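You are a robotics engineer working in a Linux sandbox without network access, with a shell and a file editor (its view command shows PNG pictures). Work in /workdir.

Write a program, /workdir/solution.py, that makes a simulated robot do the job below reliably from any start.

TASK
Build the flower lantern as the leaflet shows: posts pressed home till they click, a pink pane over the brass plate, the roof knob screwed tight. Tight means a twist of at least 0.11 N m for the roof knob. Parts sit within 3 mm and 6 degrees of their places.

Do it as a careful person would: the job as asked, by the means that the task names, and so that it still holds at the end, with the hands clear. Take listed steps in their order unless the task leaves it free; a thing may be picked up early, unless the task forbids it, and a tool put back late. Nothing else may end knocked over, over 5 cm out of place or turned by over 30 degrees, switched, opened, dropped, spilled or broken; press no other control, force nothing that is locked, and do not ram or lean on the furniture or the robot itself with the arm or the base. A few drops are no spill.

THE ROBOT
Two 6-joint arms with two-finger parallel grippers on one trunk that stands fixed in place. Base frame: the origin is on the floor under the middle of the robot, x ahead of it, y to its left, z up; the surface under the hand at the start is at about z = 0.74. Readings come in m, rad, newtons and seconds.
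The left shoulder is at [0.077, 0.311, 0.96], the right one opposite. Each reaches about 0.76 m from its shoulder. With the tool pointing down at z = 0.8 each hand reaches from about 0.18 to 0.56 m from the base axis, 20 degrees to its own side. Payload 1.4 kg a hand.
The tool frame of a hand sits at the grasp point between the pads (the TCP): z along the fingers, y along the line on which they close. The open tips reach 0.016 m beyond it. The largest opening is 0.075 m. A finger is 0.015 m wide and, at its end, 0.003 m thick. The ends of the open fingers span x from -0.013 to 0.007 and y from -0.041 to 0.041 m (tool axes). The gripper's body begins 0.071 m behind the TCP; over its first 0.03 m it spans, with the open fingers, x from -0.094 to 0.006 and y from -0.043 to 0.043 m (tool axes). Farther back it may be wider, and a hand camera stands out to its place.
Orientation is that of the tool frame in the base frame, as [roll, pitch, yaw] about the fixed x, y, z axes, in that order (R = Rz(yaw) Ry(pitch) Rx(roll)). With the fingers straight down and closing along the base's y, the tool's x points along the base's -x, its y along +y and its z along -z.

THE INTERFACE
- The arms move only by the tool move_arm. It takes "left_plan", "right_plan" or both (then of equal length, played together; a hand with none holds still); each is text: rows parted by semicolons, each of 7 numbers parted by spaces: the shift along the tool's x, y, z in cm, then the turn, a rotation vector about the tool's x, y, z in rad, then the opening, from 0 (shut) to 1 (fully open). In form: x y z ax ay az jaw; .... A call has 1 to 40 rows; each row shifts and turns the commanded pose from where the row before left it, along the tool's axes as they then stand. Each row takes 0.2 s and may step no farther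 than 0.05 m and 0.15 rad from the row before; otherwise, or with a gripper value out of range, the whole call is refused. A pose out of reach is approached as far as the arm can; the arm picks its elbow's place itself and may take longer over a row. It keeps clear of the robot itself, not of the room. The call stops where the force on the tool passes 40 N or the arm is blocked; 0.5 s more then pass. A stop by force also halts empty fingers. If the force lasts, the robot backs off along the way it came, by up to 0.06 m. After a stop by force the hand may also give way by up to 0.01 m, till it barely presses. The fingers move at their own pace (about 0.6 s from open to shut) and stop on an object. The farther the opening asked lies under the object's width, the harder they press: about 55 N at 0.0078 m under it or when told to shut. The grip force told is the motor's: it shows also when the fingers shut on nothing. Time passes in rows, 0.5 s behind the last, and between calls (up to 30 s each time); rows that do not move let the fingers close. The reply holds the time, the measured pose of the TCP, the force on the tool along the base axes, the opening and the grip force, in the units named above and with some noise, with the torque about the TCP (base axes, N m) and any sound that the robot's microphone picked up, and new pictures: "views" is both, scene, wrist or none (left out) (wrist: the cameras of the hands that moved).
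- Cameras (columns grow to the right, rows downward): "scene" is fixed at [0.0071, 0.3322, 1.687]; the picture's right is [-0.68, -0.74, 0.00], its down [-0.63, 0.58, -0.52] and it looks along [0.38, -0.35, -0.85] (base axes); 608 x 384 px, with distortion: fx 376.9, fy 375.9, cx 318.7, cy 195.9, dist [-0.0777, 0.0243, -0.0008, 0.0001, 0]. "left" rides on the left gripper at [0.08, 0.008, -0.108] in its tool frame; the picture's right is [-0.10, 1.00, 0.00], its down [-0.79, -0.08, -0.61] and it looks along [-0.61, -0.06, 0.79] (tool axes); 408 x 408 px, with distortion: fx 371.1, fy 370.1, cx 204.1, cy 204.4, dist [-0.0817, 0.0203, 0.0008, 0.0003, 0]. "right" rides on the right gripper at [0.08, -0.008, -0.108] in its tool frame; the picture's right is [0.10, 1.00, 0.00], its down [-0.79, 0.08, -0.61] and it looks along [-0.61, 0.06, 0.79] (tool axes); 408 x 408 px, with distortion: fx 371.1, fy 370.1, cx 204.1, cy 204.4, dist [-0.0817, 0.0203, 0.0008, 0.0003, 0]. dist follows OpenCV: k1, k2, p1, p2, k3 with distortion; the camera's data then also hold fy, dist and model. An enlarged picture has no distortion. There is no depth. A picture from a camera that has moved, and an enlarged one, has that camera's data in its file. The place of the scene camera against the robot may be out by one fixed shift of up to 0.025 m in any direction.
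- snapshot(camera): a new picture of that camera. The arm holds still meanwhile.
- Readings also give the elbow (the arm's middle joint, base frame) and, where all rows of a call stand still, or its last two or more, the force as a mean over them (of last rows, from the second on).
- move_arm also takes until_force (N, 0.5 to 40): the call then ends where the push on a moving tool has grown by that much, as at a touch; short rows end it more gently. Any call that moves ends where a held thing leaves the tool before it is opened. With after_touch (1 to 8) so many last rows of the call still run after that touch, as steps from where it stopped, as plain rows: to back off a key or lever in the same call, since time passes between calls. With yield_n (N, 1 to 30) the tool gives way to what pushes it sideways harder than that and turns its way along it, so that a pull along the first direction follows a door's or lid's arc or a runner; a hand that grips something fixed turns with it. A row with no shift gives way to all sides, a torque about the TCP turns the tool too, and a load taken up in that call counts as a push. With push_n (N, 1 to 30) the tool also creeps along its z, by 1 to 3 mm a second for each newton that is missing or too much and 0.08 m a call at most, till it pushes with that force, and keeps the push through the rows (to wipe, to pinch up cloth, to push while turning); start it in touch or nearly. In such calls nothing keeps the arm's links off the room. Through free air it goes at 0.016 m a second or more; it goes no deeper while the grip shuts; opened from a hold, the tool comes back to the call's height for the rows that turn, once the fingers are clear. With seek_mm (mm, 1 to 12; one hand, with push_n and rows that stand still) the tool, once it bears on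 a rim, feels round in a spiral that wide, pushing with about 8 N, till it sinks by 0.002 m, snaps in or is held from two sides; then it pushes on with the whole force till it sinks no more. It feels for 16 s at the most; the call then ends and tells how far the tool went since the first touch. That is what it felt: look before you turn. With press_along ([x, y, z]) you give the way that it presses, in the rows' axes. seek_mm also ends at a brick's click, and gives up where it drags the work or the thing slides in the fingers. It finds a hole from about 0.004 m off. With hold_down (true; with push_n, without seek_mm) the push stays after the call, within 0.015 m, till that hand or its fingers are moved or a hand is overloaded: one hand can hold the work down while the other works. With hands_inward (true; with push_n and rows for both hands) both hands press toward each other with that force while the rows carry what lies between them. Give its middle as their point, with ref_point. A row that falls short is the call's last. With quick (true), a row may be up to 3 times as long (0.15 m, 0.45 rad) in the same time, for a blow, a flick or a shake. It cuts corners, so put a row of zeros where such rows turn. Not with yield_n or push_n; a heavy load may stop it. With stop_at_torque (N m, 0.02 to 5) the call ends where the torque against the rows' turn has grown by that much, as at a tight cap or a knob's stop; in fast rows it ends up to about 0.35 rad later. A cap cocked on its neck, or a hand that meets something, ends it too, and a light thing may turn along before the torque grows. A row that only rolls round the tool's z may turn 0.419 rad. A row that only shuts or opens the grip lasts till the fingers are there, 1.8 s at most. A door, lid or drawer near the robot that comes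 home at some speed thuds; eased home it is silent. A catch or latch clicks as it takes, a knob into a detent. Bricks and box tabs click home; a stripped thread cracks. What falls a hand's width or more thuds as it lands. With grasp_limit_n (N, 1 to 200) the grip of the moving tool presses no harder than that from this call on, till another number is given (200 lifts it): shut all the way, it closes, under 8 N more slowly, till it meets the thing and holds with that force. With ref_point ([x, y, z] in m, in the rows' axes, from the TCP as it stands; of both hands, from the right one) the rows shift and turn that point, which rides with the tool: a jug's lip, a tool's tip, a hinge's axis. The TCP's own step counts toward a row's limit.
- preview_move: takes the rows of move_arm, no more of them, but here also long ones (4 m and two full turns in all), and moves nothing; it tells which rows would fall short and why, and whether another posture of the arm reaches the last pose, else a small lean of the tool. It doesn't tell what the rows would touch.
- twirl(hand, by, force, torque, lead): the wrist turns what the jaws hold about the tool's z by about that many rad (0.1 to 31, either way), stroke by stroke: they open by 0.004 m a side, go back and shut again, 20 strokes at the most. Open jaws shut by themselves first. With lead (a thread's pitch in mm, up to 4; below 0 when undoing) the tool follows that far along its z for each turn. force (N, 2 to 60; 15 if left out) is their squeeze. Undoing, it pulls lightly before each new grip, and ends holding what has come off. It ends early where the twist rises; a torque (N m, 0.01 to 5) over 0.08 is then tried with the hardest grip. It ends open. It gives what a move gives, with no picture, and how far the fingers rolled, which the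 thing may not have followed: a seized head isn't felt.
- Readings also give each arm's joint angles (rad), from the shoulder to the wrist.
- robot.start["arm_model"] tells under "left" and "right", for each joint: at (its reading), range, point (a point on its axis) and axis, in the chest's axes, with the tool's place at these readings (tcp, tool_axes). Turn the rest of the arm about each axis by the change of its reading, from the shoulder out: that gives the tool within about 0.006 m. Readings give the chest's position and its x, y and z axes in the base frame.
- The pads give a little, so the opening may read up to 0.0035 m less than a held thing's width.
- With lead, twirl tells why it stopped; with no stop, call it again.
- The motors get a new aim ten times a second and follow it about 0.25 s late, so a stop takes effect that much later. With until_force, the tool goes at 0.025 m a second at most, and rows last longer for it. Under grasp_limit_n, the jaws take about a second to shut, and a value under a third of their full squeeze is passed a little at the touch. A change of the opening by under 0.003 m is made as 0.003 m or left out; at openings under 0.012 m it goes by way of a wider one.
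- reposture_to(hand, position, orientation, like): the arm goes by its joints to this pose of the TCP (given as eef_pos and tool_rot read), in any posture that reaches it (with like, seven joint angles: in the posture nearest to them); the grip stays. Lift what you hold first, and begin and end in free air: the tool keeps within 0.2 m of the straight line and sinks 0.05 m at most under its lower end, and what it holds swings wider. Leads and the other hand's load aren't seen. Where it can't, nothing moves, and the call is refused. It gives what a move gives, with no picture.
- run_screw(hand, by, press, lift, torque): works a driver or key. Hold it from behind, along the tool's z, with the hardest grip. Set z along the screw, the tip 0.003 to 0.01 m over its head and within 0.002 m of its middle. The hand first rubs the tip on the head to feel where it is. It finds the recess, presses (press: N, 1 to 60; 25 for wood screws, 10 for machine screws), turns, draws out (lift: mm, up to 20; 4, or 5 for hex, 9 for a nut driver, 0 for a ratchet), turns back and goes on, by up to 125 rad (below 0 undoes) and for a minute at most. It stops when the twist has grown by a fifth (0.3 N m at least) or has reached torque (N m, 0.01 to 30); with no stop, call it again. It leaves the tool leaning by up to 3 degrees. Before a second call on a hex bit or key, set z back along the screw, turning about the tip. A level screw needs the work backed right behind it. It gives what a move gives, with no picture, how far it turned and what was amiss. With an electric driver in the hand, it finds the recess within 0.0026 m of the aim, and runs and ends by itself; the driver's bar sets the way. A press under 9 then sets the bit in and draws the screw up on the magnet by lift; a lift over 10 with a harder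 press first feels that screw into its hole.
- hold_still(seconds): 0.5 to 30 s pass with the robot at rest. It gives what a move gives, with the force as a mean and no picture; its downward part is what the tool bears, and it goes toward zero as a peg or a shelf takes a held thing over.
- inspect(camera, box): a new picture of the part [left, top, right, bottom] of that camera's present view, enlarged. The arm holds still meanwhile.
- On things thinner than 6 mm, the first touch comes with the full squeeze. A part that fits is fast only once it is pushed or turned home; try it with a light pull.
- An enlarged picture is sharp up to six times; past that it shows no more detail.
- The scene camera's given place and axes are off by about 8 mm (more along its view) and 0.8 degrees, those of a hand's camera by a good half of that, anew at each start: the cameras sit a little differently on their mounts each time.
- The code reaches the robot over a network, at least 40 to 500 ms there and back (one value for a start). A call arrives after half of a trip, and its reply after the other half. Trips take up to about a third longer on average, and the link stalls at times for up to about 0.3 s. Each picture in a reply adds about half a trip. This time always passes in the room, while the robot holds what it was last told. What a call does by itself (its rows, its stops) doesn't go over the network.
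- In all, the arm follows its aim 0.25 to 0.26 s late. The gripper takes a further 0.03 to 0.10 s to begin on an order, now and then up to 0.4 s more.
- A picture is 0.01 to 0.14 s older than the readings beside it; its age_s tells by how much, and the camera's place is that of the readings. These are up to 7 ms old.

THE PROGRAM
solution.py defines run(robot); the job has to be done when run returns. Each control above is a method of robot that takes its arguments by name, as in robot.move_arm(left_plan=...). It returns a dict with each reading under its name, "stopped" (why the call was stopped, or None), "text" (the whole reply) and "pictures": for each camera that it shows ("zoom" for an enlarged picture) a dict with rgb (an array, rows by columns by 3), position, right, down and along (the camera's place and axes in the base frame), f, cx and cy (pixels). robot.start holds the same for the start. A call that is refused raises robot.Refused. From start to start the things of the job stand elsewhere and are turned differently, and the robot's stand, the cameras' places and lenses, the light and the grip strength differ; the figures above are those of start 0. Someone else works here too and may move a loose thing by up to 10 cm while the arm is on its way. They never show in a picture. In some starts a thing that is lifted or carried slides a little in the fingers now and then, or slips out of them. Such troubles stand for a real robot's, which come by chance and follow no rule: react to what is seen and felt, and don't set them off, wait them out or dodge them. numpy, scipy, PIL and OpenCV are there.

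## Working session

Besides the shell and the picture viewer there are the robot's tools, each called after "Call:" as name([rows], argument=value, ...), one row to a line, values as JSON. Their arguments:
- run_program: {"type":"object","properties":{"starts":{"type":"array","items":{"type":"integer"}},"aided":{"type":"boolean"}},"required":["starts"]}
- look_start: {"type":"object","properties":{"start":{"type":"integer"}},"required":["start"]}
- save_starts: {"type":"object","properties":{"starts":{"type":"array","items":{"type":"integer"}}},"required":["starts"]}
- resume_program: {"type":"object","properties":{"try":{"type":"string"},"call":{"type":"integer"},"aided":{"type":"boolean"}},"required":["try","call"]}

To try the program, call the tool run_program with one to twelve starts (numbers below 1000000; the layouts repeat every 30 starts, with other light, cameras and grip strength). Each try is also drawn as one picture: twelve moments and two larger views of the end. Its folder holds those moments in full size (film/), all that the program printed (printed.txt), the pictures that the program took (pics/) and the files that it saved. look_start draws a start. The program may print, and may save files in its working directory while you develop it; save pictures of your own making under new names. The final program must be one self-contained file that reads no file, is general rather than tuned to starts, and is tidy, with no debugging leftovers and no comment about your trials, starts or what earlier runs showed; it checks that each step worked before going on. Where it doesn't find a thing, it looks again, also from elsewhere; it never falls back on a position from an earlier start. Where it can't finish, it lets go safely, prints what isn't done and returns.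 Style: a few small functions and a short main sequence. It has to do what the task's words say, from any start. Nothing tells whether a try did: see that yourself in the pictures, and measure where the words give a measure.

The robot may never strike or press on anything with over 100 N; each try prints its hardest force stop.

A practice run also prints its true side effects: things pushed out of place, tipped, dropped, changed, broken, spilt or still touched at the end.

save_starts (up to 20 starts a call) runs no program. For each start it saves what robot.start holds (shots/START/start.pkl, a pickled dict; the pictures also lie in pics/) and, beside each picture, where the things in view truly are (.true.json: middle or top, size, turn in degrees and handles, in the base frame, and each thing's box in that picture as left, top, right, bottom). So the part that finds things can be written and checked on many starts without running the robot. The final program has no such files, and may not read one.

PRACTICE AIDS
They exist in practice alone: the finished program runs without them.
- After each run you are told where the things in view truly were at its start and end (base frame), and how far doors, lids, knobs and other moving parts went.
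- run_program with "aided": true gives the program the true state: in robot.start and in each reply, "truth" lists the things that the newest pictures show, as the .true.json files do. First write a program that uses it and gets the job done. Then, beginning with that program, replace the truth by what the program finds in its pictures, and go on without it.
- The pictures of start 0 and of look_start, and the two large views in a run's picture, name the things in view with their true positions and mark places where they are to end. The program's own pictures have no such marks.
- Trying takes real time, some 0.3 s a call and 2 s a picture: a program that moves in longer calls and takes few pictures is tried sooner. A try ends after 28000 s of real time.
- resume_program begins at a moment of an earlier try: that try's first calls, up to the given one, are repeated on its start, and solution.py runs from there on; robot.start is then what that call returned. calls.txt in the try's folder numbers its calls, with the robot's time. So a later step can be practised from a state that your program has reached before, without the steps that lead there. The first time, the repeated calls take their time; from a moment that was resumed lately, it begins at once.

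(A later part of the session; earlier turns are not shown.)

```bash
cd /workdir; cat src/i_world.py src/k_plan.py
```

```text
# ---------------------------------------------------------------- knowing where things are

class World:
    """What is known of the board, the parts and the arms."""

    def __init__(self, robot):
        self.board, self.room = Thing(board_shape(), np.eye(4), name="board"), Thing(room_shape(), np.eye(4))
        self.stand = Thing(stand_shape(), np.eye(4))
        self.arms = [Arm(robot, "left"), Arm(robot, "right")]
        self.posts, self.panes, self.loose = kit()
        self.base, self.cup, self.candle, self.frame, self.roof, self.knob = self.loose

    def things(self, *but):
        parts = [part for part in self.posts + self.panes + self.loose if part.local is not None]
        return [thing for thing in [self.board, *parts, *self.arms] if thing not in but]

    def place_over_grid(self, arm, view, doubt):
        """Places the hand by the mat's lines; of the whole squares that may be, it takes those that suit the picture."""
        expected, over_grid = arm.local, pose_over_grid(view, [arm])
        if over_grid is None:
            return False
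        first = over_grid @ inv(arm.mount)
        shifts = np.array([[i, j, 0] for i in range(-7, 8) for j in range(-18, 19)]) * GRID
        astray = step_of(inv(expected) @ first) + np.c_[shifts @ expected[:3, :3], np.zeros_like(shifts)]
        strain = (astray @ np.linalg.inv(doubt + np.diag(spread(2, 0.5) ** 2)) * astray).sum(1)
        shifts, arm.local = shifts[strain < min(strain.min() + 16, 50)], first
        lead, marks = 60 if len(shifts) > 9 else 25, [self.board, self.base]
        if len(shifts) > 5:
            agreeing, counted = np.sum([edge_scores(view, mark.shape, mark.T, -shifts, [arm], 1500) for mark in marks], 0)
            shifts = shifts[np.argsort(0.3 * counted - agreeing)[:5]]
        tried = []
        for shift in shifts:
            arm.local = moved(first, shift)
            hits, sought = Fit({arm: spread(8, 2)}, self.things()).refine([view], marks, (4, 2.5)).support(*marks)
            tried.append((hits - 0.4 * sought, arm.local))
        tried.sort(key=lambda entry: -entry[0])
        rivals = [score + lead for score, T in tried if np.linalg.norm(T[:3, 3] - tried[0][1][:3, 3]) > 0.01]
        found = bool(tried) and tried[0][0] > max([20] + rivals)
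        arm.local = tried[0][1] if found else expected
        return found

    def look(self, arm, parts=None, close=None, radius=12, view=None):
        """Takes a picture, and enlarged ones of the foot of `close`, and fits the hand and the given parts to them.

        `parts` maps each to how far it may be off. The fit's `anchored` tells whether the board was seen.
        """
        view, parts, doubt = view or arm.view(), parts or {}, arm.doubt()
        sought = [thing for thing in self.things() if any(node in parts for node in thing.chain())]
        fit = Fit({arm: doubt} | parts, self.things())
        fit.anchored = (np.diag(doubt) < spread(3, 0.9) ** 2).all() or self.place_over_grid(arm, view, doubt)
        if fit.anchored:
            fit.refine([view], [self.board], (8, 4, 2))
            fit.anchored = fit.support(self.board)[0] >= 12 and fit.share(self.board) > 0.4
        if not fit.anchored:
            fit.undo()
        anchors = [self.board] * int(fit.anchored)
        if parts:
            fit.refine([view], sought, np.geomspace(radius, 2.5, 3), anchors)
        closer = arm.close_views(view, apply(close.T, close.foot)) if close else []
        if closer:
            fit.refine([view, *closer], [*sought, *anchors], (5, 3))
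        if fit.anchored or self.base in parts and fit.share(self.base) > 0.4:
            arm.learn(fit)
        fit.view = view
        return fit

    def settle(self, views, part, guesses):
        """Fits the part from each guess (pose, doubt, search radius, handicap); keeps the best and returns its score."""
        tried = []
        for part.local, doubt, radius, handicap in guesses:
            fit = Fit({part: doubt}, self.things()).refine(views, [part], np.geomspace(radius, 2.5, 3))
            tried.append((fit.share(part) - handicap, part.local))
        score, part.local = max(tried, key=lambda entry: entry[0])
        return score

    def find_board(self):
        """Each hand looks over the middle of the table till it knows where it is on the board."""
        knowing = None
        for arm in self.arms:
            arm.go_by_readings(arm.home)
        for across, yaw in ((0.1, 0), (0.0, -15), (0.2, 0), (0.05, 15)):
            for arm in self.arms:
                if arm.located:
                    continue
                arm.go_by_readings(hand_pose([0.28, arm.sign * across, 0.98], arm.sign * yaw * DEG, -5 * DEG))
                view = arm.view()
                if knowing:
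                    arm.calibration.adopt_board(knowing.calibration)
                    arm.read(arm.reply)
                arm.located = arm.fit_mount(view) and self.look(arm, view=view).anchored
                knowing = arm if arm.located else knowing
                arm.go_by_readings(arm.home)
        if not all(arm.located for arm in self.arms):
            raise Trouble("the work board was not found")


# ---------------------------------------------------------------- planning

GAP = 16 * MM


def between(a, b, share):
    return pose(a[:3, 3] + share * (b[:3, 3] - a[:3, 3]), a[:3, :3] @ turn(share * turn_vector(inv(a) @ b)))


def span(a, b):
    """How far the hand's parts move, roughly, between two poses."""
    return math.dist(a[:3, 3], b[:3, 3]) + 0.12 * math.acos(max(-1, min(1, (np.vdot(a[:3, :3], b[:3, :3]) - 1) / 2)))


def heading(T):
    return np.arctan2(-T[0, 1], T[1, 1])


def awkwardness(arm, T):
    """How far the hand is turned from the way that its arm points."""
    toward = T[:2, 3] - arm.shoulder[:2]
    return abs(wrap(heading(T) - np.arctan2(toward[1], toward[0]), 2 * np.pi))


def room(world, T, opening, but=(), load=None):
    """The room round the hand at pose T, and round the points of its load (given in the hand's frame)."""
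    points, radii = HAND_BALLS[:, :3] + np.outer(HAND_BALLS[:, 4], EY * opening / 2), HAND_BALLS[:, 3]
    if load is not None:
        points, radii = np.r_[points, load], np.r_[radii, np.zeros(len(load))]
    return clearance(apply(T, points), radii, [world.room, *world.things(*world.arms, *but)])


def within_reach(world, arm, T, slack=0.3 * MM):
    """Whether the arm gets its hand to that pose with its forearm clear of things."""
    if np.linalg.norm(T[:3, 3] - arm.shoulder) > 0.8:
        return False
    angles, short = arm.posture(T)
    reading, joints, _ = arm.joints.forward(angles)
    forearm = apply(arm.calibration.robot_on_board, np.linspace(joints[2], joints[3], 8))
    return (short < slack and reading[0, 3] > 0.205
            and clearance(apply(reading, HAND_BALLS[-1:, :3]), HAND_BALLS[-1:, 3], [world.stand]) > -slack
            and clearance(forearm, np.full(8, 0.05), world.things(*world.arms, arm.held)) > 0)


def approach(world, arm, T, opening, part, part_pose):
    """The pose from which the hand goes in to T, or to which it draws back, clear of the part; or None."""
    ghost = Thing(part.shape, part_pose)
    points = HAND_BALLS[:, :3] + np.outer(HAND_BALLS[:, 4], EY * part.width / 4)
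    for way in (-T[:3, 2], unit(EZ - T[:3, 2]), EZ):
        for length in np.arange(0, 0.111, 0.01):
            back = moved(T, length * way)
            if room(world, back, opening, [part]) < min(1.2 * MM + 0.08 * length, 5 * MM):
                break
            if length >= 0.03 and clearance(apply(back, points), HAND_BALLS[:, 3], [ghost]) > 9 * MM:
                if within_reach(world, arm, back):
                    return back
                break
    return None


def stance(world, arm, part, T, grasp, rise):
    """Of the part's turns at T, the handiest in which the arm can hold it there and `rise` higher; or None."""
    options = [option for option in part.turned(T) if (option @ grasp)[2, 2] < -0.3 and abs((option @ grasp)[2, 1]) < 0.35]
    for option in sorted(options, key=lambda option: awkwardness(arm, option @ grasp)):
        hand = option @ grasp
        if (awkwardness(arm, hand) < 2.5
                and all(room(world, hand, part.width + gap, [part]) > 1.2 * MM for gap in (GAP, 0))
                and within_reach(world, arm, moved(hand, rise * EZ)) and within_reach(world, arm, hand)
                and approach(world, arm, hand, part.width + GAP, part, option) is not None):
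            return option
    return None


def vacant(world, place, half, but=()):
    """Whether a square of the mat is free of things."""
    ticks = np.linspace(-half, half, 2 + int(half / 0.005))
    points = np.array([[place[0] + x, place[1] + y, 2 * MM] for x in ticks for y in ticks])
    return clearance(points, np.zeros(len(points)), world.things(*but)) > 0


def free_places(world, part, near, apart):
    """Places on the mat with room for a hand round the part, the nearest to a point first."""
    half, found = np.abs(part.shape.middle[:, :2]).max(), []
    grid = [np.array([x, y]) for x in np.arange(-0.17, 0.07, 0.02) for y in np.arange(-0.34, 0.35, 0.02)]
    for place in sorted(grid, key=lambda place: np.linalg.norm(place - near[:2])):
        if (on_mat(place + half * SQUARE).all() and all(math.dist(place, other) > apart for other in found)
                and vacant(world, place, max(half, 0.025) + 0.022, [part])):
            found.append(place)
    return found


def rests(world, part):
    """Poses in which the part can be put down between the arms, to be taken anew."""
    places = free_places(world, part, apply(world.arms[0].calibration.robot_on_board, [0.34, 0, 0]), 0.05)
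    places = sorted(places, key=lambda place: math.dist(place, world.base.T[:2, 3]) < 0.18)[:16]
    poses = [upright(*place) for place in places]
    if part.tipping:
        lying = pose([0, 0, part.width / 2]) @ pose(R=turn(np.pi / 2 * EY)) @ pose(-part.shape.middle.mean(0) * EZ)
        poses += [upright(*place, 0, yaw * np.pi / 4) @ lying for place in places[:4] for yaw in range(8)]
    return [Seat(T) for T in poses]


def next_move(world, part, seat, rise, last_holds):
    """The arm, its hold, the seat and the part's pose there for the first of the fewest moves to the seat."""
    start, stops = Seat(part.T), rests(world, part)
    start.depth = rise
    middle = (part.T[1, 3] + seat.T[1, 3]) / 2
    arms = sorted(world.arms, key=lambda arm: abs(arm.shoulder[1] - middle))
    grasps = last_holds + [grasp for grasp in part.holds + part.tipping if not any(grasp is g for g in last_holds)]

    @cache
    def held_at(place, arm, index):
        return stance(world, arm, part, place.T, grasps[index], place.depth + 8 * MM)

    @cache
    def move(source, target):
        for index in range(len(last_holds if target is seat else grasps)):
            for arm in arms:
                known, other = (target, source) if target is seat else (source, target)
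                if held_at(known, arm, index) is not None and held_at(other, arm, index) is not None:
                    shift = inv(start.T) @ held_at(source, arm, index)
                    return arm, shift @ grasps[index], target, held_at(target, arm, index) @ inv(shift)
        return None

    ways = [[], *([stop] for stop in stops), *([a, b] for a in stops for b in stops[:3] if a is not b)]
    for way in ways:
        legs = list(zip([start, *way], [*way, seat]))
        if all(move(*leg) for leg in legs):
            return move(*legs[0])
    raise NoWay(f"no arm can bring the {part.name} to its place")


def choose_site(world):
    """A place for the base that both arms reach, and at which the right hand can turn the knob from straight above."""
    x, shoulder = MAT_MIDDLE[0] - MAT_HALF[0] + 0.07, world.arms[1].shoulder
    first = shoulder[1] + np.sqrt(max(0.35 ** 2 - (x - shoulder[0]) ** 2, 0.1 ** 2))
    places = [(x, y) for y in np.arange(first, min(first - MM, shoulder[1] + 0.14), -0.01)]
    movable = [world.base, world.cup, world.candle, world.knob]
    free = [place for half in (0.11, 0.095, 0.08) for place in places if vacant(world, place, half, movable)]
    return Seat(upright(*(free + places)[0]))


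def route(world, arm, goal):
    """Poses that take the hand and its load to the goal, round everything known."""
    start, opening = arm.T, max(arm.jaw, arm.opening)
    but = [thing for thing in world.things(arm) if arm in thing.chain()]
    load = np.concatenate([apply(inv(start) @ thing.T, thing.shape.middle) for thing in but]) if but else None
    ends = [(end, room(world, end, opening, but, load)) for end in (start, goal)]

    def exits(end):
        inward = unit((arm.shoulder - end[:3, 3]) * [1, 1, 0])
        sideways = [0 * EX, 0.05 * inward, 0.11 * inward, -0.08 * EX, -0.16 * EX, 0.07 * EY, -0.07 * EY]
        return [moved(end, up * EZ + shift) for up in (0, 0.03, 0.06, 0.1, 0.14, 0.18, 0.22) for shift in sideways]

    leaving, arriving, middle = exits(start), exits(goal), (start[1, 3] + goal[1, 3]) / 2
    hubs = [hand_pose([arm.shoulder[0] + ahead, middle, z], np.arctan2(middle - arm.shoulder[1], ahead), 0.2)
            for ahead, z in ((0.28, 0.2), (0.28, 0.26))]
    paths = sorted(([start, a, *hub, b, goal] for a in leaving for b in arriving for hub in ([], hubs[:1], hubs[1:])),
                   key=lambda path: sum(map(span, path, path[1:])))

    def free(a, b, margin):
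        poses = [between(a, b, share) for share in np.linspace(0, 1, int(span(a, b) / 0.015) + 2)[:0:-1]]
        needed = (min(margin, *(least - MM + 14 * margin * span(T, end) for end, least in ends)) for T in poses)
        return (all(room(world, T, opening, but, load) > need for T, need in zip(poses, needed))
                and all(within_reach(world, arm, T, 5 * MM) for T in poses[::2]))

    for margin in (14 * MM, 8 * MM, 4 * MM):
        tested = {}
        for path in paths:
            legs = list(zip(path, path[1:]))
            for a, b in [legs[0], legs[-1], *legs[1:-1]]:
                if (id(a), id(b)) not in tested:
                    tested[id(a), id(b)] = free(a, b, margin)
                if not tested[id(a), id(b)]:
                    break
            else:
                return [b for a, b in legs if span(a, b) > 0.1 * MM]
    raise NoWay(f"the {arm.side} arm found no free way")
```

```bash
cd /workdir; cat src/m_handle.py dev/dbg.py dev/tr.py dev/x7.py
```

```text
# ---------------------------------------------------------------- handling

def travel(world, arm, goal):
    """Takes the hand to the goal, with the other arm out of the way."""
    for other in world.arms:
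        home = other.calibration.robot_on_board @ other.home
        if other is not arm and span(other.T, home) > 0.05:
            other.go(*route(world, other, home))
    if arm.go(*route(world, arm, goal)):
        raise Trouble(f"the {arm.side} arm was stopped on its way")


def pick(world, arm, part, grasp, rise):
    """Looks at the part from close by, takes it and lifts it."""
    arm.jaw = min(part.width + GAP, OPEN)
    for _ in range(3):
        travel(world, arm, approach(world, arm, part.T @ grasp, arm.jaw, part, part.T))
        before = part.T
        guesses = [(part.local @ upright(x * MM, y * MM), part.doubt([3, 3, 0.5], 1.5, 3), 12, 0)
                   for x, y in ((0, 0), (0, 3), (0, -3), (4, 0), (-4, 0))]
        if world.settle([world.look(arm).view], part, guesses) < 0.35:
            raise Lost(f"the {part.name} is not where it was")
        if span(before, part.T) < 6 * MM:
            break
    arm.go(moved(part.T @ grasp, 2 * MM * EZ), stride=0.012)
    arm.steer(part.T @ grasp, within=0.7 * MM)
    arm.grip(0)
    if abs(arm.opening - part.width + 1.5 * MM) > 3.5 * MM:
        raise Lost(f"the {part.name} was not caught")
    world.look(arm, {part: part.doubt([2, 2, 0.5], 1.5, 2)})
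    part.hand_to(arm)
    arm.held = part
    arm.go(moved(arm.T, rise * EZ), stride=0.015)


def in_hand(arm, down, ahead, pitch):
    """The covariance of the held part's pose, if it may have slid down or ahead, or pitched between the pads."""
    pads = inv(arm.held.T) @ pose(apply(arm.T, 8 * MM * EZ), turn(heading(arm.T) * EZ))
    R, p = pads[:3, :3], pads[:3, 3]
    J = np.block([[R, np.cross(p, R.T).T], [np.zeros((3, 3)), R]]) * spread([ahead, 0.3, down], [0.3, pitch, 0.3])
    return J @ J.T


def follow_hold(world, arm, view):
    """Corrects the held part's pose if the picture shows that it has shifted between the fingers."""
    slips = (0.2, 0.2, 4, 0), (3, 0.5, 16, 0.08), (3, 4, 16, 0.1), (8, 10, 40, 0.12)
    world.settle([view], arm.held, [(arm.held.local, in_hand(arm, down, down / 4, pitch), radius, handicap)
                                    for down, pitch, radius, handicap in slips])


def shiftable(world, seat):
    """How far the lantern, and the part that the seat is on, may have shifted since the last look."""
    free = {part: part.doubt([0.5, 0.5, 0.1], 0.05, 0.5) for part in seat.chain()[1:2]}
    return free | {world.base: world.base.doubt([1, 1, 0.01], 0.01, 1)}


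def watch(world, arm, seat, close=True):
    """Measures the held part against the lantern."""
    part, view = arm.held, arm.view()
    follow_hold(world, arm, view)
    free = shiftable(world, seat) | {part: in_hand(arm, 0.3, 0.05, 0.3)}
    return world.look(arm, free, part if close else None, radius=8, view=view)


def offset(part, seat):
    """How far the part's foot is beside its place, at the worst, and how high above it."""
    off = apply(part.T, part.foot) - apply(part.nearest_turn(seat.T), part.foot)
    return np.abs(off[:, :2] @ seat.T[:2, :2]).max(), off[:, 2].mean()


def over(arm, seat, height):
    """The hand's pose that holds its part at that height over the seat."""
    return moved(arm.held.nearest_turn(seat.T), height * EZ) @ inv(arm.held.local)


def align(world, arm, seat, height):
    part = arm.held
    for slack in np.linspace(0.6, 1.0, 4) * MM:
        arm.steer(over(arm, seat, height), apply(part.local, part.foot))
        watch(world, arm, seat)
        beside, above = offset(part, seat)
        if beside < slack and above > height - 1.5 * MM:
            return


def push_down(arm, force, seconds, **options):
    way = arm.reading_for(moved(arm.T, -0.02 * EZ))[:3, 3] - arm.reading[:3, 3]
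    arm.send(arm.still(round(seconds / 0.2)), push_n=force, press_along=list(unit(way) @ arm.reading[:3, :3]), **options)


def pressing(arm):
    return arm.force[2] > 4.5


def enter(world, arm, seat):
    """Gets the part's foot into the mouth of its seat."""
    part = arm.held
    for _ in range(8):
        align(world, arm, seat, seat.depth + 2.5 * MM)
        push_down(arm, 5, 1)
        watch(world, arm, seat, close=False)
        above = offset(part, seat)[1] - seat.depth
        if above < -2.5 * MM or part.clicked:
            return
        if pressing(arm):
            sight = apply(part.T, part.foot).mean(0) - (arm.T @ arm.mount)[:3, 3]
            part.local = inv(arm.T) @ moved(part.T, -(above + 0.5 * MM) / sight[2] * sight)
        ease(arm)
        arm.go(moved(arm.T, 3 * MM * EZ))
    raise Trouble(f"the {part.name} did not go into its place")


def sink(world, arm, seat):
    """Lowers the part in its guides till it stands."""
    part = arm.held
    for force in (5, 5, 5, 5, 8, 8):
        height = offset(part, seat)[1]
        if height > 15 * MM:
            arm.steer(over(arm, seat, max(height - 30 * MM, 8 * MM)), within=0.8 * MM)
            watch(world, arm, seat, close=False)
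        elif part.clicked or height < 4 * MM and pressing(arm):
            return
        else:
            push_down(arm, force, 0.8 + max(height, 0) / 0.008)


def ease(arm):
    """Takes the pressure off."""
    for _ in range(4):
        if arm.force[2] > 3.5:
            arm.go(moved(arm.T, (arm.force[2] - 1) / 3000 * EZ))


def let_go(world, arm):
    ease(arm)
    part, arm.held = arm.held, None
    part.hand_to(None)
    arm.grip(part.width + GAP)
    back = approach(world, arm, arm.T, arm.jaw, part, part.T)
    arm.go(moved(arm.T, -0.04 * arm.T[:3, 2]) if back is None else back, stride=0.012)


def release(world, arm, seat):
    """Lets go, draws back and sees how the part stands."""
    part = arm.held
    let_go(world, arm)
    view = world.look(arm, shiftable(world, seat), radius=8).view
    part.hand_to(seat.holder)
    beside = inv(seat.T) @ part.T
    level = seat.local @ upright(*beside[:2, 3], 0, yaw_of(beside)) if lean_of(seat.T) < 10 * DEG else part.local
    guesses = [(level, part.doubt([2, 2, 0.1], 0.1, 2), 12, 0), (part.local, part.doubt(3, 3, 3), 12, 0.12)]
    if world.settle([view], part, guesses) < 0.35:
        raise Lost(f"the {part.name} is not where it was put")


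def press_home(world, post, seat):
    """Takes the post anew with the wrist straight above it, and pushes harder and harder till it clicks."""
    for _ in range(3):
        if post.clicked:
            return
        arm, grasp, _, _ = next_move(world, post, seat, 0, holds([[42], [56], [72]], [15, 10, 20]))
        pick(world, arm, post, grasp, 0)
        start = arm.T
        for force in range(8, 33, 4):
            if not post.clicked and math.dist(arm.T[:2, 3], start[:2, 3]) < 4 * MM:
                push_down(arm, force, 1)
        release(world, arm, seat)
    if not post.clicked:
        raise Trouble("a post did not click")


def carry(world, part, seat, rise=0.02, last_holds=None):
    """Brings the part to just above its seat, putting it down on the way if need be; returns the arm that holds it."""
    for _ in range(5):
        arm, grasp, target, goal = next_move(world, part, seat, rise, last_holds or part.holds)
        pick(world, arm, part, grasp, rise)
        travel(world, arm, moved(goal, (target.depth + 8 * MM) * EZ) @ inv(part.local))
        watch(world, arm, target, close=False)
        if target is seat:
            return arm
        set_down(world, arm, target)
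        rise = 0.02
    raise Trouble(f"the {part.name} could not be brought to its place")


def set_down(world, arm, seat):
    if seat.depth:
        enter(world, arm, seat)
    else:
        arm.steer(over(arm, seat, 3 * MM), within=1.5 * MM)
    sink(world, arm, seat)
    release(world, arm, seat)


def screw_on(world, seat):
    arm = carry(world, world.knob, seat, last_holds=holds([[12]], [0]))
    align(world, arm, seat, seat.depth + 2.5 * MM)
    push_down(arm, 4, 1.6)
    watch(world, arm, seat)
    for _ in range(8):
        arm.read(arm.robot.twirl(hand=arm.side, by=6.3, torque=0.15, lead=1.25))
        world.look(arm, shiftable(world, seat))


def in_place(part, seat):
    miss = inv(part.nearest_turn(seat.T)) @ part.T
    within = 3.5 * MM if seat.holder else 10 * MM
    return np.linalg.norm(miss[:3, 3]) < within and np.linalg.norm(turn_vector(miss)) < 5 * DEG


def put_in(world, part, seat, rise=0.02):
    for _ in range(5):
        if in_place(part, seat):
            return
        try:
            set_down(world, carry(world, part, seat, rise), seat)
        except Lost as trouble:
            print(trouble)
            find_again(world, part)
    raise Trouble(f"the {part.name} is not in its place")


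def set_aside(world, part, near, suits):
    """Stands the part on a free place that suits, if an arm can get at it."""
    for place in [place for place in free_places(world, part, near, 0.015) if suits(place)][:9:2]:
        with suppress(NoWay):
            return put_in(world, part, Seat(upright(*place)))


def lay_knob_ready(world, site):
    """Stands the knob where the lantern will neither be in its way nor hide it."""
    def suits(place):
        return abs(place[1] - site.T[1, 3]) > 0.15 and place[0] < -0.04

    if not (suits(world.knob.T[:2, 3]) and lean_of(world.knob.T) < 20 * DEG):
        set_aside(world, world.knob, site.T[:2, 3] - [0, 0.2], suits)


def make_room(world, site):
    for part in (world.roof, world.frame):
        if not vacant(world, site.T[:2, 3], 0.078, world.things(part)):
            set_aside(world, part, part.T[:2, 3], lambda place: np.abs(place - site.T[:2, 3]).max() > 0.17)
    lay_knob_ready(world, site)


def build(world):
    base = world.base
    put_in(world, world.cup, Seat(upright(0, 0, DECK), base, 6))
    put_in(world, world.candle, Seat(upright(0, 0, 4 * MM), world.cup, 16))
    site = choose_site(world)
    make_room(world, site)
    put_in(world, base, site, rise=0.012)
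    lay_knob_ready(world, site)
    for post, (x, y) in zip(world.posts, [(1, -1), (1, 1), (-1, -1), (-1, 1)]):
        seat = Seat(upright(x * PITCH, y * PITCH, 14 * MM), base, 10)
        put_in(world, post, seat, rise=0.025)
        press_home(world, post, seat)
    for pane, (x, y) in zip(world.panes, [(1, 0), (0, 1), (-1, 0), (0, -1)]):
        put_in(world, pane, Seat(upright(x * PITCH, y * PITCH, DECK, x * np.pi / 2), base, 98), rise=0.03)
    lay_knob_ready(world, site)
    put_in(world, world.frame, Seat(upright(0, 0, 124 * MM), base, 8))
    put_in(world, world.roof, Seat(upright(0, 0, 4 * MM), world.frame, 7))
    screw_on(world, Seat(upright(0, 0, 61.6 * MM), world.roof, 8.4))


import pickle, sys, time, os, traceback
np.set_printoptions(precision=1, suppress=True, linewidth=200)
_log = open('log.txt', 'w', buffering=1)
_G = dict(n=0, W=None, robot=None, pics=True)
def log(*a): print(*a, file=_log)
def f1(v): return ','.join(f'{x:.1f}' for x in np.ravel(v))
def sd(T): return f1(step_of(T) / spread(1, 1))
def truths(r):
    c = r['truth']; return c['things'] if isinstance(c, dict) else c
class Recorder:
    def __init__(self, robot):
        self.r, self.Refused, self.start, self.f, self.n = robot, robot.Refused, robot.start, open('rec.pkl', 'wb'), 0
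        self.put('start', {}, robot.start); _G['robot'] = self; self.last = robot.start
    def put(self, name, kw, reply):
        d = dict(reply); d['pictures'] = {c: {**p, 'rgb': cv2.imencode('.png', np.ascontiguousarray(p['rgb']), [16, 1])[1]} for c, p in (reply.get('pictures') or {}).items()}
        pickle.dump((name, kw, d), self.f); self.f.flush()
    def __getattr__(self, name):
        def call(**kw):
            reply = getattr(self.r, name)(**kw); self.put(name, kw, reply); self.n += 1; self.last = reply if 'time_s' in reply else self.last
            if reply.get('pictures'): self.lastpic = reply
            extra = [l for l in reply['text'].split('\n') if not l.startswith(('stops so far', 'time_s', 'left_', 'right_', 'chest', 'left joints', 'right joints', 'truth')) and name not in ('snapshot', 'inspect')]
            if extra or reply['stopped']: log(f'    c{self.n}', name, {k: v for k, v in kw.items() if 'plan' not in k and k != 'press_along'}, ' | '.join(extra)[:600 if name == 'twirl' else 200])
            return reply
        return call
def overlay(fit, view):
    im = (255 * (view.rgb[..., ::-1] / 255.) ** 0.7).astype(np.uint8).copy()
    for e in fit.edges:
        if e.view is not view: continue
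        s = e.thing.shape
        a, b = (view.project(apply(e.thing.T, s.middle[e.index] + t * s.half[e.index])) for t in (-.5, .5))
        for p, q, m in zip(a, b, e.miss):
            c = (0, 255, 0) if abs(m) < 1 else (0, 0, 255) if np.isfinite(m) else (255, 128, 0)
            cv2.line(im, tuple((p * 16).astype(int)), tuple((q * 16).astype(int)), c, 1, cv2.LINE_AA, 4)
    return im
def dump_state(W):
    allt = [W.board] + W.posts + W.panes + W.loose + W.arms
    ix = lambda t: None if t is None else allt.index(t)
    return dict(parts=[(None if p.local is None else p.local.copy(), ix(p.holder), (p.name, getattr(p, 'clicked', 0))) for p in allt], stand=W.stand.local,
                arms=[dict(state=a.calibration.state.copy(), P=a.calibration.P.copy(), mount=a.mount, jaw=a.jaw, held=ix(a.held), located=a.located, angles=a.angles, reading=a.reading, opening=a.opening) for a in W.arms])
def load_state(W, st):
    allt = [W.board] + W.posts + W.panes + W.loose + W.arms
    for p, (local, h, name) in zip(allt, st['parts']): p.local, p.holder, p.clicked = local, None if h is None else allt[h], name[1] is True
    for a, d in zip(W.arms, st['arms']):
        a.calibration.state, a.calibration.P = d['state'], d['P']; a.held = None if d['held'] is None else allt[d['held']]
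        for k in ('mount', 'jaw', 'located', 'angles', 'reading', 'opening'): setattr(a, k, d[k])
        a.shape = hand_shape(a.opening); a.errors = a.calibration.errors(a.angles, a.calibration.state)
_states = open('states.pkl', 'wb')
def checkpoint(W, tag):
    pickle.dump((_G['robot'].n, tag, dump_state(W)), _states); _states.flush()
def read_states(run):
    out = []
    with open(f'/workdir/runs/{run}/states.pkl', 'rb') as f:
        while True:
            try: out.append(pickle.load(f))
            except EOFError: return out
def resumed(robot, run, call):
    with open(f'/workdir/runs/{run}/rec.pkl', 'rb') as f: st = pickle.load(f)[2]
    st['pictures'] = {c: {**p, 'rgb': cv2.imdecode(p['rgb'], 1)} for c, p in st['pictures'].items()}
    now, robot.start = robot.start, st; robot.n = call
    robot.f.seek(0); robot.f.truncate()
    with open(f'/workdir/runs/{run}/rec.pkl', 'rb') as f:
        for i in range(call + 1):
            r = pickle.load(f)
            if 'left_opening' in r[2]: now = robot.last = r[2]
            pickle.dump(r if i == 0 else (r[0], r[1], {**r[2], 'pictures': {}}), robot.f)
    W = World(robot); load_state(W, [s for n, t, s in read_states(run) if n == call][-1])
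    for a in W.arms: a.read(now)
    if W.base.holder is None: W.base.local = upright(*W.base.T[:2, 3], 0, yaw_of(W.base.T))
    return W
_look = World.look
def look(self, arm, *a, **k):
    _G['W'] = self; checkpoint(self, 'look'); c = _G['robot'].n; fit = _look(self, arm, *a, **k); _G['n'] += 1
    who = sys._getframe(1).f_code.co_name
    views = list(dict.fromkeys([fit.view] + [e.view for e in fit.edges]))
    if _G['pics']:
        for i, v in enumerate(views): cv2.imwrite(f'n{c:04d}{"abcde"[i]}.jpg', overlay(fit, v))
    sup = lambda *t: '%d/%d' % fit.support(*t)
    log(f'  n{c:04d}', who, arm.side[0], 'board', sup(self.board), '' if fit.anchored else 'ADRIFT', sd(inv(fit.expected[0]) @ arm.local),
        *[f'| {p.name} {sup(p)} {sd(inv(e) @ p.local)}' for p, e in list(zip(fit.nodes, fit.expected))[1:]])
    return fit
World.look = look
_settle = World.settle
def settle(self, views, part, guesses):
    a = part.T; s = _settle(self, views, part, guesses)
    if not isinstance(part.holder, Arm): log('  settled', part.name, f'{s:.2f}', sd(inv(a) @ part.T))
    return s
World.settle = settle
def traced(name, after=None, before=None):
    fn = globals()[name]
    def wrapper(*a, **k):
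        if before: before(*a, **k)
        out = fn(*a, **k)
        if after: after(out, *a, **k)
        return out
    globals()[name] = wrapper
def seat_err(part, seat): return sd(inv(part.nearest_turn(seat.T)) @ part.T)
def tilt_of(T): return np.arctan2(-T[2, 0], -T[2, 2]) / DEG
def aided_survey(W, robot):
    found = {t['name']: t for t in truths(robot.start)}
    for arm in W.arms:
        for x, y, z, tilt in [(.26, .09, .235, -6), (.26, .29, .235, -6), (.42, .29, .21, 5), (.42, .09, .21, 10)]:
            T = hand_pose([arm.shoulder[0] - .06 + x, arm.sign * y, z], 0, tilt * DEG)
            for more in range(5):
                if within_reach(W, arm, T): break
                T = T @ pose(R=turn(-5 * DEG * EY))
            travel(W, arm, T)
            r = robot.snapshot(camera=arm.side); found.update({t['name']: t for t in truths(r)})
            fit = W.look(arm, view=View(r['pictures'][arm.side], arm.mount, arm))
    ps = [t['centre'] for t in found.values() if t['name'] == 'lantern post'][0]
    off = -W.arms[0].calibration.robot_on_board[:3, 3]; off = np.array([ps[0] - .06, round(off[1] / .05) * .05, .748])
    for t in found.values():
        for part in W.loose[1:]:
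            if t['name'].split()[-1] == part.name:
                c = np.array(t['centre']) - off
                part.local = at_rest(part.shape, upright(c[0], c[1], 0, t['yaw'] * DEG)); log(part.name, sd(part.T), t['tilt'])
def find_again(W, part):
    log('  FIND', part.name)
    for arm in W.arms:
        if arm.held: arm.held.hand_to(None); arm.held = None; arm.grip(OPEN)
    arm = min(W.arms, key=lambda a: math.dist(a.T[:3, 3], part.T[:3, 3]))
    T = hand_pose([arm.shoulder[0] + .24, part.T[1, 3], .235], 0, 0)
    travel(W, arm, T); r = W.arms[0].robot.snapshot(camera='scene')
    off = -W.arms[0].calibration.robot_on_board[:3, 3]; off = np.array([round((off[0] - .443) / .05) * .05 + .443, round(off[1] / .05) * .05, .748])
    t = min([t for t in truths(r) if t['name'].split()[-1] == part.name], key=lambda t: math.dist(np.array(t['centre']) - off, part.T[:3, 3]))
    log('  truth', t); c = np.array(t['centre']) - off
    part.holder, part.local = None, at_rest(part.shape, upright(c[0], c[1], 0, t['yaw'] * DEG))
traced('next_move', lambda o, W, p, g, *a: log('  chose', o[0].side, '' if o[2] is g else 'REST', 'tilt', f1(tilt_of(o[1])), f1(o[1][:3, 3] / MM), 'headings', f1([heading(p.T @ o[1]) / DEG, heading(o[3] @ o[1]) / DEG])))
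traced('put_in', lambda o, W, p, s, *a, **k: log('  FINAL', p.name, seat_err(p, s)), lambda W, p, *a, **k: (checkpoint(W, p.name), log('==', p.name, 'c', _G['robot'].n, 't', _G['robot'].last['time_s'])))
traced('align', lambda o, W, arm, s, h: log('  aligned', seat_err(arm.held, s), f1(arm.force)))
def _pd(o, arm, force, s, **k):
    if arm.held and _G.get('seat'): log('  pushed', force, seat_err(arm.held, _G['seat']), f1(arm.force))
traced('push_down', _pd)
traced('carry', None, lambda W, p, seat, *a, **k: _G.update(seat=seat))
traced('set_down', None, lambda W, arm, seat, *a, **k: _G.update(seat=seat))
traced('enter', lambda o, W, arm, s: log('  entered', seat_err(arm.held, s), f1(arm.force)))
traced('sink', lambda o, W, arm, s: log('  sunk', seat_err(arm.held, s), f1(arm.force)))
traced('pick', lambda o, W, arm, p, g, r: log('  picked', arm.opening, sd(inv(g) @ inv(p.local))))
traced('press_home', None, lambda W, p, seat: (_G.update(seat=seat), checkpoint(W, 'press')))
def _fh(W, arm, view): _G['fh'] = arm.held.local
def _fh2(o, W, arm, view):
    d = step_of(inv(_G['fh']) @ arm.held.local) / spread(1, 1)
    if np.abs(d).max() > .6: log('  SHIFTED', f1(d))
traced('follow_hold', _fh2, _fh)
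RESUME = None
def run(robot):
    robot = Recorder(robot)
    if RESUME: W = resumed(robot, *RESUME)
    else: W = World(robot); W.find_board(); aided_survey(W, robot)
    try:
        build(W); checkpoint(W, 'end'); log('END', robot.n)
    except Exception as e: log(traceback.format_exc())
```

```bash
cd /workdir; cat dev/common.py dev/fake.py dev/t18.py dev/all.sh dev/lg dev/ed.py dev/tru.py dev/build.py; ls runs; ./dev/lg 030_start23 2>/dev/null | tail -40; tail -5 runs/030_start23/calls.txt | cut -c1-250
```

```text
import sys,pickle,glob,json,time
sys.path.insert(0,'/workdir/dev')
for f in sorted(glob.glob('/workdir/src/*.py')): exec(compile(open(f).read(),f,'exec'))
from mont import mont
np.set_printoptions(precision=2,suppress=True,linewidth=200)
def campose(p):
    u,_,v=np.linalg.svd(np.c_[p['right'],p['down'],p['along']]); return pose(p['position'],u@v)
def load(run): return {n:(p,a) for n,p,a in pickle.load(open(f'/workdir/runs/{run}/log.pkl','rb'))}
def rectify(v,x0,x1,y0,y1,z=0,res=1.0):
    X,Y=np.meshgrid(np.arange(x1,x0,-res),np.arange(y1,y0,-res),indexing='ij')
    px=v.project(np.dstack([X,Y,np.full_like(X,z)])*MM)
    return (v.colours(px)*v.inside(px)[...,None]).astype(np.uint8)[...,::-1]
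def gam(rgb): return (255*(np.asarray(rgb)/255.)**0.6).astype(np.uint8)
def draw(fit,view,k=2,things=None):
    im=cv2.resize(gam(view.rgb)[...,::-1],None,fx=k,fy=k,interpolation=cv2.INTER_CUBIC).copy()
    for e in fit.edges:
        if e.view is not view: continue
        s=e.thing.shape
        a,b=(view.project(apply(e.thing.T,s.middle[e.index]+t*s.half[e.index])) for t in(-.5,.5))
        for p,q,m in zip(a,b,e.miss):
            c=(0,255,0) if abs(m)<1 else (0,0,255) if np.isfinite(m) else (255,128,0)
            cv2.line(im,tuple((((p+.5)*k-.5)*16).astype(int)),tuple((((q+.5)*k-.5)*16).astype(int)),c,1,cv2.LINE_AA,4)
    return im
def records(run):
    out=[]
    with open(glob.glob(f'/workdir/runs/{run}*/rec.pkl')[0],'rb') as f:
        while True:
            try: out.append(pickle.load(f))
            except Exception: return out
def unpack(d):
    d=dict(d); d['pictures']={c:{**p,'rgb':cv2.imdecode(p['rgb'],1)} for c,p in d['pictures'].items()}; return d
class Diverged(BaseException): pass
class Replay:
    class Refused(Exception): pass
    def __init__(self,run): self.rec=records(run); self.start=unpack(self.rec[0][2]); self.n=0
    def __getattr__(self,name):
        def call(**kw):
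            self.n+=1
            if self.n>=len(self.rec) or self.rec[self.n][0]!=name: raise Diverged(self.n,name)
            return unpack(self.rec[self.n][2])
        return call
import os
_src=open('/workdir/dev/dbg.py').read()
for _a,_b in (('def f1','def truths'),('def overlay','_states = open'),('def read_states','def resumed'),('def seat_err','def aided_survey')): exec(_src[_src.index(_a):_src.index(_b)])
def offline(run, call=None):
    """World at a checkpoint of a run; the robot replays the calls that follow."""
    run=os.path.basename(glob.glob(f'/workdir/runs/{run}*')[0])
    R=Replay(run); n,tag,st=[s for s in read_states(run) if call is None or s[0]<=call][-1]
    W=World(R); load_state(W,st); R.n=n
    for a in W.arms: a.read([r[2] for r in R.rec[:n+1] if 'left_opening' in r[2]][-1])
    return W,R
"""Kinematic stand-in: exact arm, no pictures. For testing the planning on the layouts."""
import common
from common import *
from lay import layout
ST=unpack(records('016')[0][2])
class Fake:
    class Refused(Exception): pass
    def __init__(self):
        self.start=ST; self.n=0; self.s=dict(ST); self.s['stopped']=None; self.C={s:Chain(ST,s) for s in('left','right')}; self.short=0; self.rows=0; self.W=None
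        self.T={s:pose(ST[s+'_eef_pos'],Rotation.from_euler('xyz',ST[s+'_tool_rot']).as_matrix()) for s in self.C}; self.last=self.s
    def move_arm(self,**kw):
        self.n+=1; s='left' if 'left_plan' in kw else 'right'; T=self.T[s]
        for r in kw[s+'_plan'].split(';'):
            r=np.array([float(x) for x in r.split()]); T=T@nudge(r[:6]*[.01,.01,.01,1,1,1]); self.rows+=1
            assert np.linalg.norm(r[:3])<5 and np.linalg.norm(r[3:6])<.15 and 0<=r[6]<=1,r
        q,e=self.C[s].solve(T); self.short=max(self.short,e); self.T[s]=T; d=self.s=dict(self.s)
        op=r[6]*OPEN
        if op==0: op=self.width-.001
        d.update({s+'_eef_pos':T[:3,3],s+'_tool_rot':Rotation.from_matrix(T[:3,:3]).as_euler('xyz'),s+'_joint angles':np.insert(q,2,0),s+'_opening':op,'text':'click','sounds':['click']}); return d
class NoFit:
    anchored=True; view=None
    def share(self,*a): return 1
    def support(self,*a): return 100,100
def fake_world(s):
    L=layout(s); ps=[t['centre'] for t in L if 'post' in t['name']]; pn=[t['centre'] for t in L if 'pane' in t['name']]
    bx=ps[0][0]-.06; by=min(p[1] for p in ps)-.15 if len(ps)==4 else max(p[1] for p in pn)+.152
    R=Fake(); W=World(R); R.W=W; off=np.array([bx,by,.748])
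    for a in W.arms: a.calibration.board=pose(-off); a.read(R.s); a.located=True; a.go_by_readings(a.home)
    default=dict(cup=(-.1,.1),candle=(-.1,-.1),knob=(-.16,0))
    for p in W.loose[1:]:
        ts=[t for t in L if t['name'].split()[-1]==p.name]
        c,yaw=(np.array(ts[0]['centre'])-off,ts[0]['yaw']) if ts else (None,0)
        if c is None:
            c=[q for q in ((-.1,.1),(-.1,-.1),(-.16,0),(-.17,.1),(-.1,0)) if vacant(W,q,.035)][0]
        p.local=at_rest(p.shape,upright(c[0],c[1],0,yaw*DEG))
    def look(arm,parts=None,*a,**k):
        return NoFit()
    W.look=look
    return W,R
_pick=common.pick
def pick(world,arm,part,*a,**k): arm.robot.width=part.width; return _pick(world,arm,part,*a,**k)
common.pick=pick
from fake import *
import traceback
_nm=common.next_move
def nm(W,p,seat,*a):
    o=_nm(W,p,seat,*a); print(f' {p.name[:4]}:{o[0].side[0]}{tilt_of(o[3]@o[1]):.0f}'+('' if o[2] is seat else '*'),end='',flush=True); return o
common.next_move=nm
for s in map(int,sys.argv[1:]):
    W,R=fake_world(s); t=time.time(); print(s,end='')
    if s==10: W.knob.local=W.knob.local@pose([0,0,.028],turn(np.pi*EX))
    if s==19: W.candle.local=W.candle.local@pose([0,0,.018],turn(np.pi/2*EY))@pose([0,0,-.025])
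    try: build(W)
    except Trouble as e: print(' !!',e,end='')
    print(' |',f1(W.base.T[:2,3]/MM),R.n,R.rows,f'{R.short:.3f} {time.time()-t:.0f}s',flush=True)
export OMP_NUM_THREADS=1; (timeout 575 python3 $1 $(seq 0 2 28) > /tmp/a.txt 2>&1 &  timeout 575 python3 $1 $(seq 1 2 29) > /tmp/b.txt 2>&1; wait); cat /tmp/a.txt /tmp/b.txt | sed 's/post://g; s/pane://g'
#!/bin/bash
# lg RUN [from-pattern] [n lines]
f=$(ls -d /workdir/runs/$1*)/log.txt
sed -n "/${2:-.}/,\$p" $f | grep -v '^ *[~^]\|^  File\|^    [a-z][a-z_]*[( ]' | sed 's/-0\.0\b/0/g; s/\b0\.0\b/0/g; s/\b0\./\./g' | cut -c1-${4:-170} | head -${3:-80}
import os
def _p(f): return next(p for p in ('/workdir/'+f,'/workdir/src/'+f,'/workdir/dev/'+f) if os.path.exists(p))
def sub(f,a,b,n=1):
    f=_p(f); s=open(f).read(); assert a in s,(f,a); open(f,'w').write(s.replace(a,b))
def span_sub(f,a,b,new):
    f=_p(f); s=open(f).read(); i=s.index(a); j=s.index(b,i) if b else len(s); open(f,'w').write(s[:i]+new+s[j:])
from common import *
rec=records(sys.argv[1]); names=sys.argv[2].split(','); a,b=(int(sys.argv[3]),int(sys.argv[4])) if len(sys.argv)>3 else (0,9999); last={}
for i,(n,kw,d) in enumerate(rec):
    if a<=i<=b and d.get('truth'):
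        c=d['truth']; c=c['things'] if isinstance(c,dict) else c
        for nm in names:
            s=' ; '.join(f"{t['centre']} y{t['yaw']:.0f} t{t['tilt']} {t['foot_top_z']}" for t in c if t['name'].split()[-1]==nm and (nm not in('post','pane') or t['centre'][0]<.47))
            if s and s!=last.get(nm): print(i,nm,s); last[nm]=s
#!/usr/bin/env python3
"""build.py [extra files | python lines...]: src/*.py (+extras) -> solution.py"""
import sys,glob,ast
s=''.join(open(f).read() for f in sorted(glob.glob('/workdir/src/*.py')))+''.join(open('/workdir/dev/'+a).read() if a.endswith('.py') else a+'\n' for a in sys.argv[1:])
ast.parse(s); open('/workdir/solution.py','w').write(s)
002_start1
004_start19
005_start19
006_start22
007_start15
007_start22
007_start3
008_start22
009_start18
009_start28
010_start18
010_start2
010_start28
011_start0
012_start0
012_start10
013_start10
014_start21
015_start24
016_start23
017_start23
018_start23
019_start23
020_start23
021_start23
022_start23
023_start23
024_start23
025_start23
026_start23
027_start23
028_start23
029_start23
030_start23
  n0488 watch l board 141/146  -.1,.9,.5,-.1,.1,.1 | base 9/10 .2,-.8,0,0,0,.5 | frame 118/129 0,0,0,0,0,0
  n0495 watch l board 160/170  .3,.6,.9,-.1,.1,.1 | base 7/7 .1,.2,0,0,0,.1 | frame 169/193 .1,0,.1,0,-.1,.1
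  aligned .4,-.1,8.9,.3,-.6,-.1 1.5,-3.1,0
  pushed 5 .6,-.2,-.7,.1,-.4,.1 1.9,-3.2,3.0
  n0499 watch l board 148/153  .1,0,0,0,0,0 | base 5/5 .3,0,0,0,0,-.1 | frame 106/129 0,0,0,-.1,0,0
  entered .5,.3,-.6,-.3,0,0 1.9,-3.2,3.0
  pushed 5 .7,.2,-1.0,-.3,0,0 3.2,-5.6,6.7
  sunk .7,.2,-1.0,-.3,0,0 3.2,-5.6,6.7
  n0503 release l board 161/164  -.1,1.1,1.0,-.2,.2,0 | base 2/2 0,0,0,0,0,.1
  settled frame .83 -.2,.9,.7,.2,.1,-.2
  FINAL frame .4,1.0,.1,-.1,.1,-.1
== roof c 504 t 683.8
  chose right  tilt 10.0 1.6,0,61.0 headings 9.0,.4
  n0506 pick r board 125/127  .2,.6,.3,-.1,.1,.1
  settled roof .82 .1,0,-.1,0,0,0
  n0510 pick r board 82/87  .1,.2,.2,0,0,0 | roof 108/141 -.5,-.7,.1,.4,0,.1
  picked .0269 .3,-.2,-.6,-.5,-.1,-.3
  n0514 watch r board 139/147  .2,.1,-.2,0,0,-.1 | frame 0/0 0,0,0,0,0,0 | base 0/0 0,0,0,0,0,0 | roof 96/141 0,0,0,0,0,0
  n0518 watch r board 136/151  0,-.1,0,0,0,.1 | frame 0/0 0,0,0,0,0,0 | base 0/0 0,0,0,0,0,0 | roof 108/166 0,0,0,0,0,0
  aligned .1,.2,10.5,.1,-.1,-.2 -.4,-.5,-1.9
  pushed 5 0,.1,1.7,.1,0,-.2 .2,.4,.7
  n0521 watch r board 148/152  0,.1,-.1,0,0,0 | frame 0/0 0,0,0,0,0,0 | base 0/0 0,0,0,0,0,0 | roof 97/141 0,0,0,0,0,0
  entered 0,0,1.8,0,0,-.2 .2,.4,.7
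  pushed 5 -.2,-.8,-.1,0,.1,-.2 -5.2,-1.3,1.1
  pushed 5 -.2,-.7,-.4,0,.3,-.2 -1.2,-1.2,4.7
  sunk -.2,-.7,-.4,0,.3,-.2 -1.2,-1.2,4.7
  n0526 release r board 219/237  0,-.3,0,.1,0,.1 | frame 0/0 0,0,0,0,0,0 | base 0/0 0,0,0,0,0,0
  settled roof .78 .2,.5,-.1,-.1,-.1,0
  FINAL roof -.3,-.3,0,-.1,0,-.2
  chose right  tilt 0 0,0,28.0 headings -15.1,120.2
  n0528 pick r board 138/138  -.1,1.0,.1,0,0,-.1
  settled knob .41 .1,.6,-.1,.4,-.4,0
  n0532 pick r board 94/94  -.1,.5,-.1,0,0,0 | knob 16/48 -1.2,-.1,0,.1,-.9,0
  picked .0262 .6,1.0,-1.0,.2,-.8,-.3
  n0536 watch r board 168/168  -.5,-.6,-.1,.2,-.2,0 | roof 125/153 -.1,0,0,0,0,0 | base 0/11 .3,0,0,0,0,.1 | knob 16/57 0,0,0,0,0,0
  n0540 watch r board 159/159  .1,.2,-.1,0,0,0 | roof 166/208 0,0,0,0,0,0 | base 0/13 0,0,0,0,0,0 | knob 23/114 0,0,-.1,0,0,0
  aligned .3,.3,11.2,.1,0,0 -4.1,-2.2,-2.7
  pushed 4 1.0,.3,6.2,.1,-.2,0 1.8,1.0,5.2
  SHIFTED .2,.1,-1.1,-.1,.1,0
  n0543 watch r board 151/156  -.2,-.4,-.1,.1,-.1,-.1 | roof 152/203 0,0,0,0,0,0 | base 0/13 .1,0,0,0,0,0 | knob 26/110 0,0,-.1,0,.1,0
556 817.5 s snapshot
557 820.1 s twirl
558 820.3 s snapshot
559 822.8 s twirl
560 823.1 s snapshot
```

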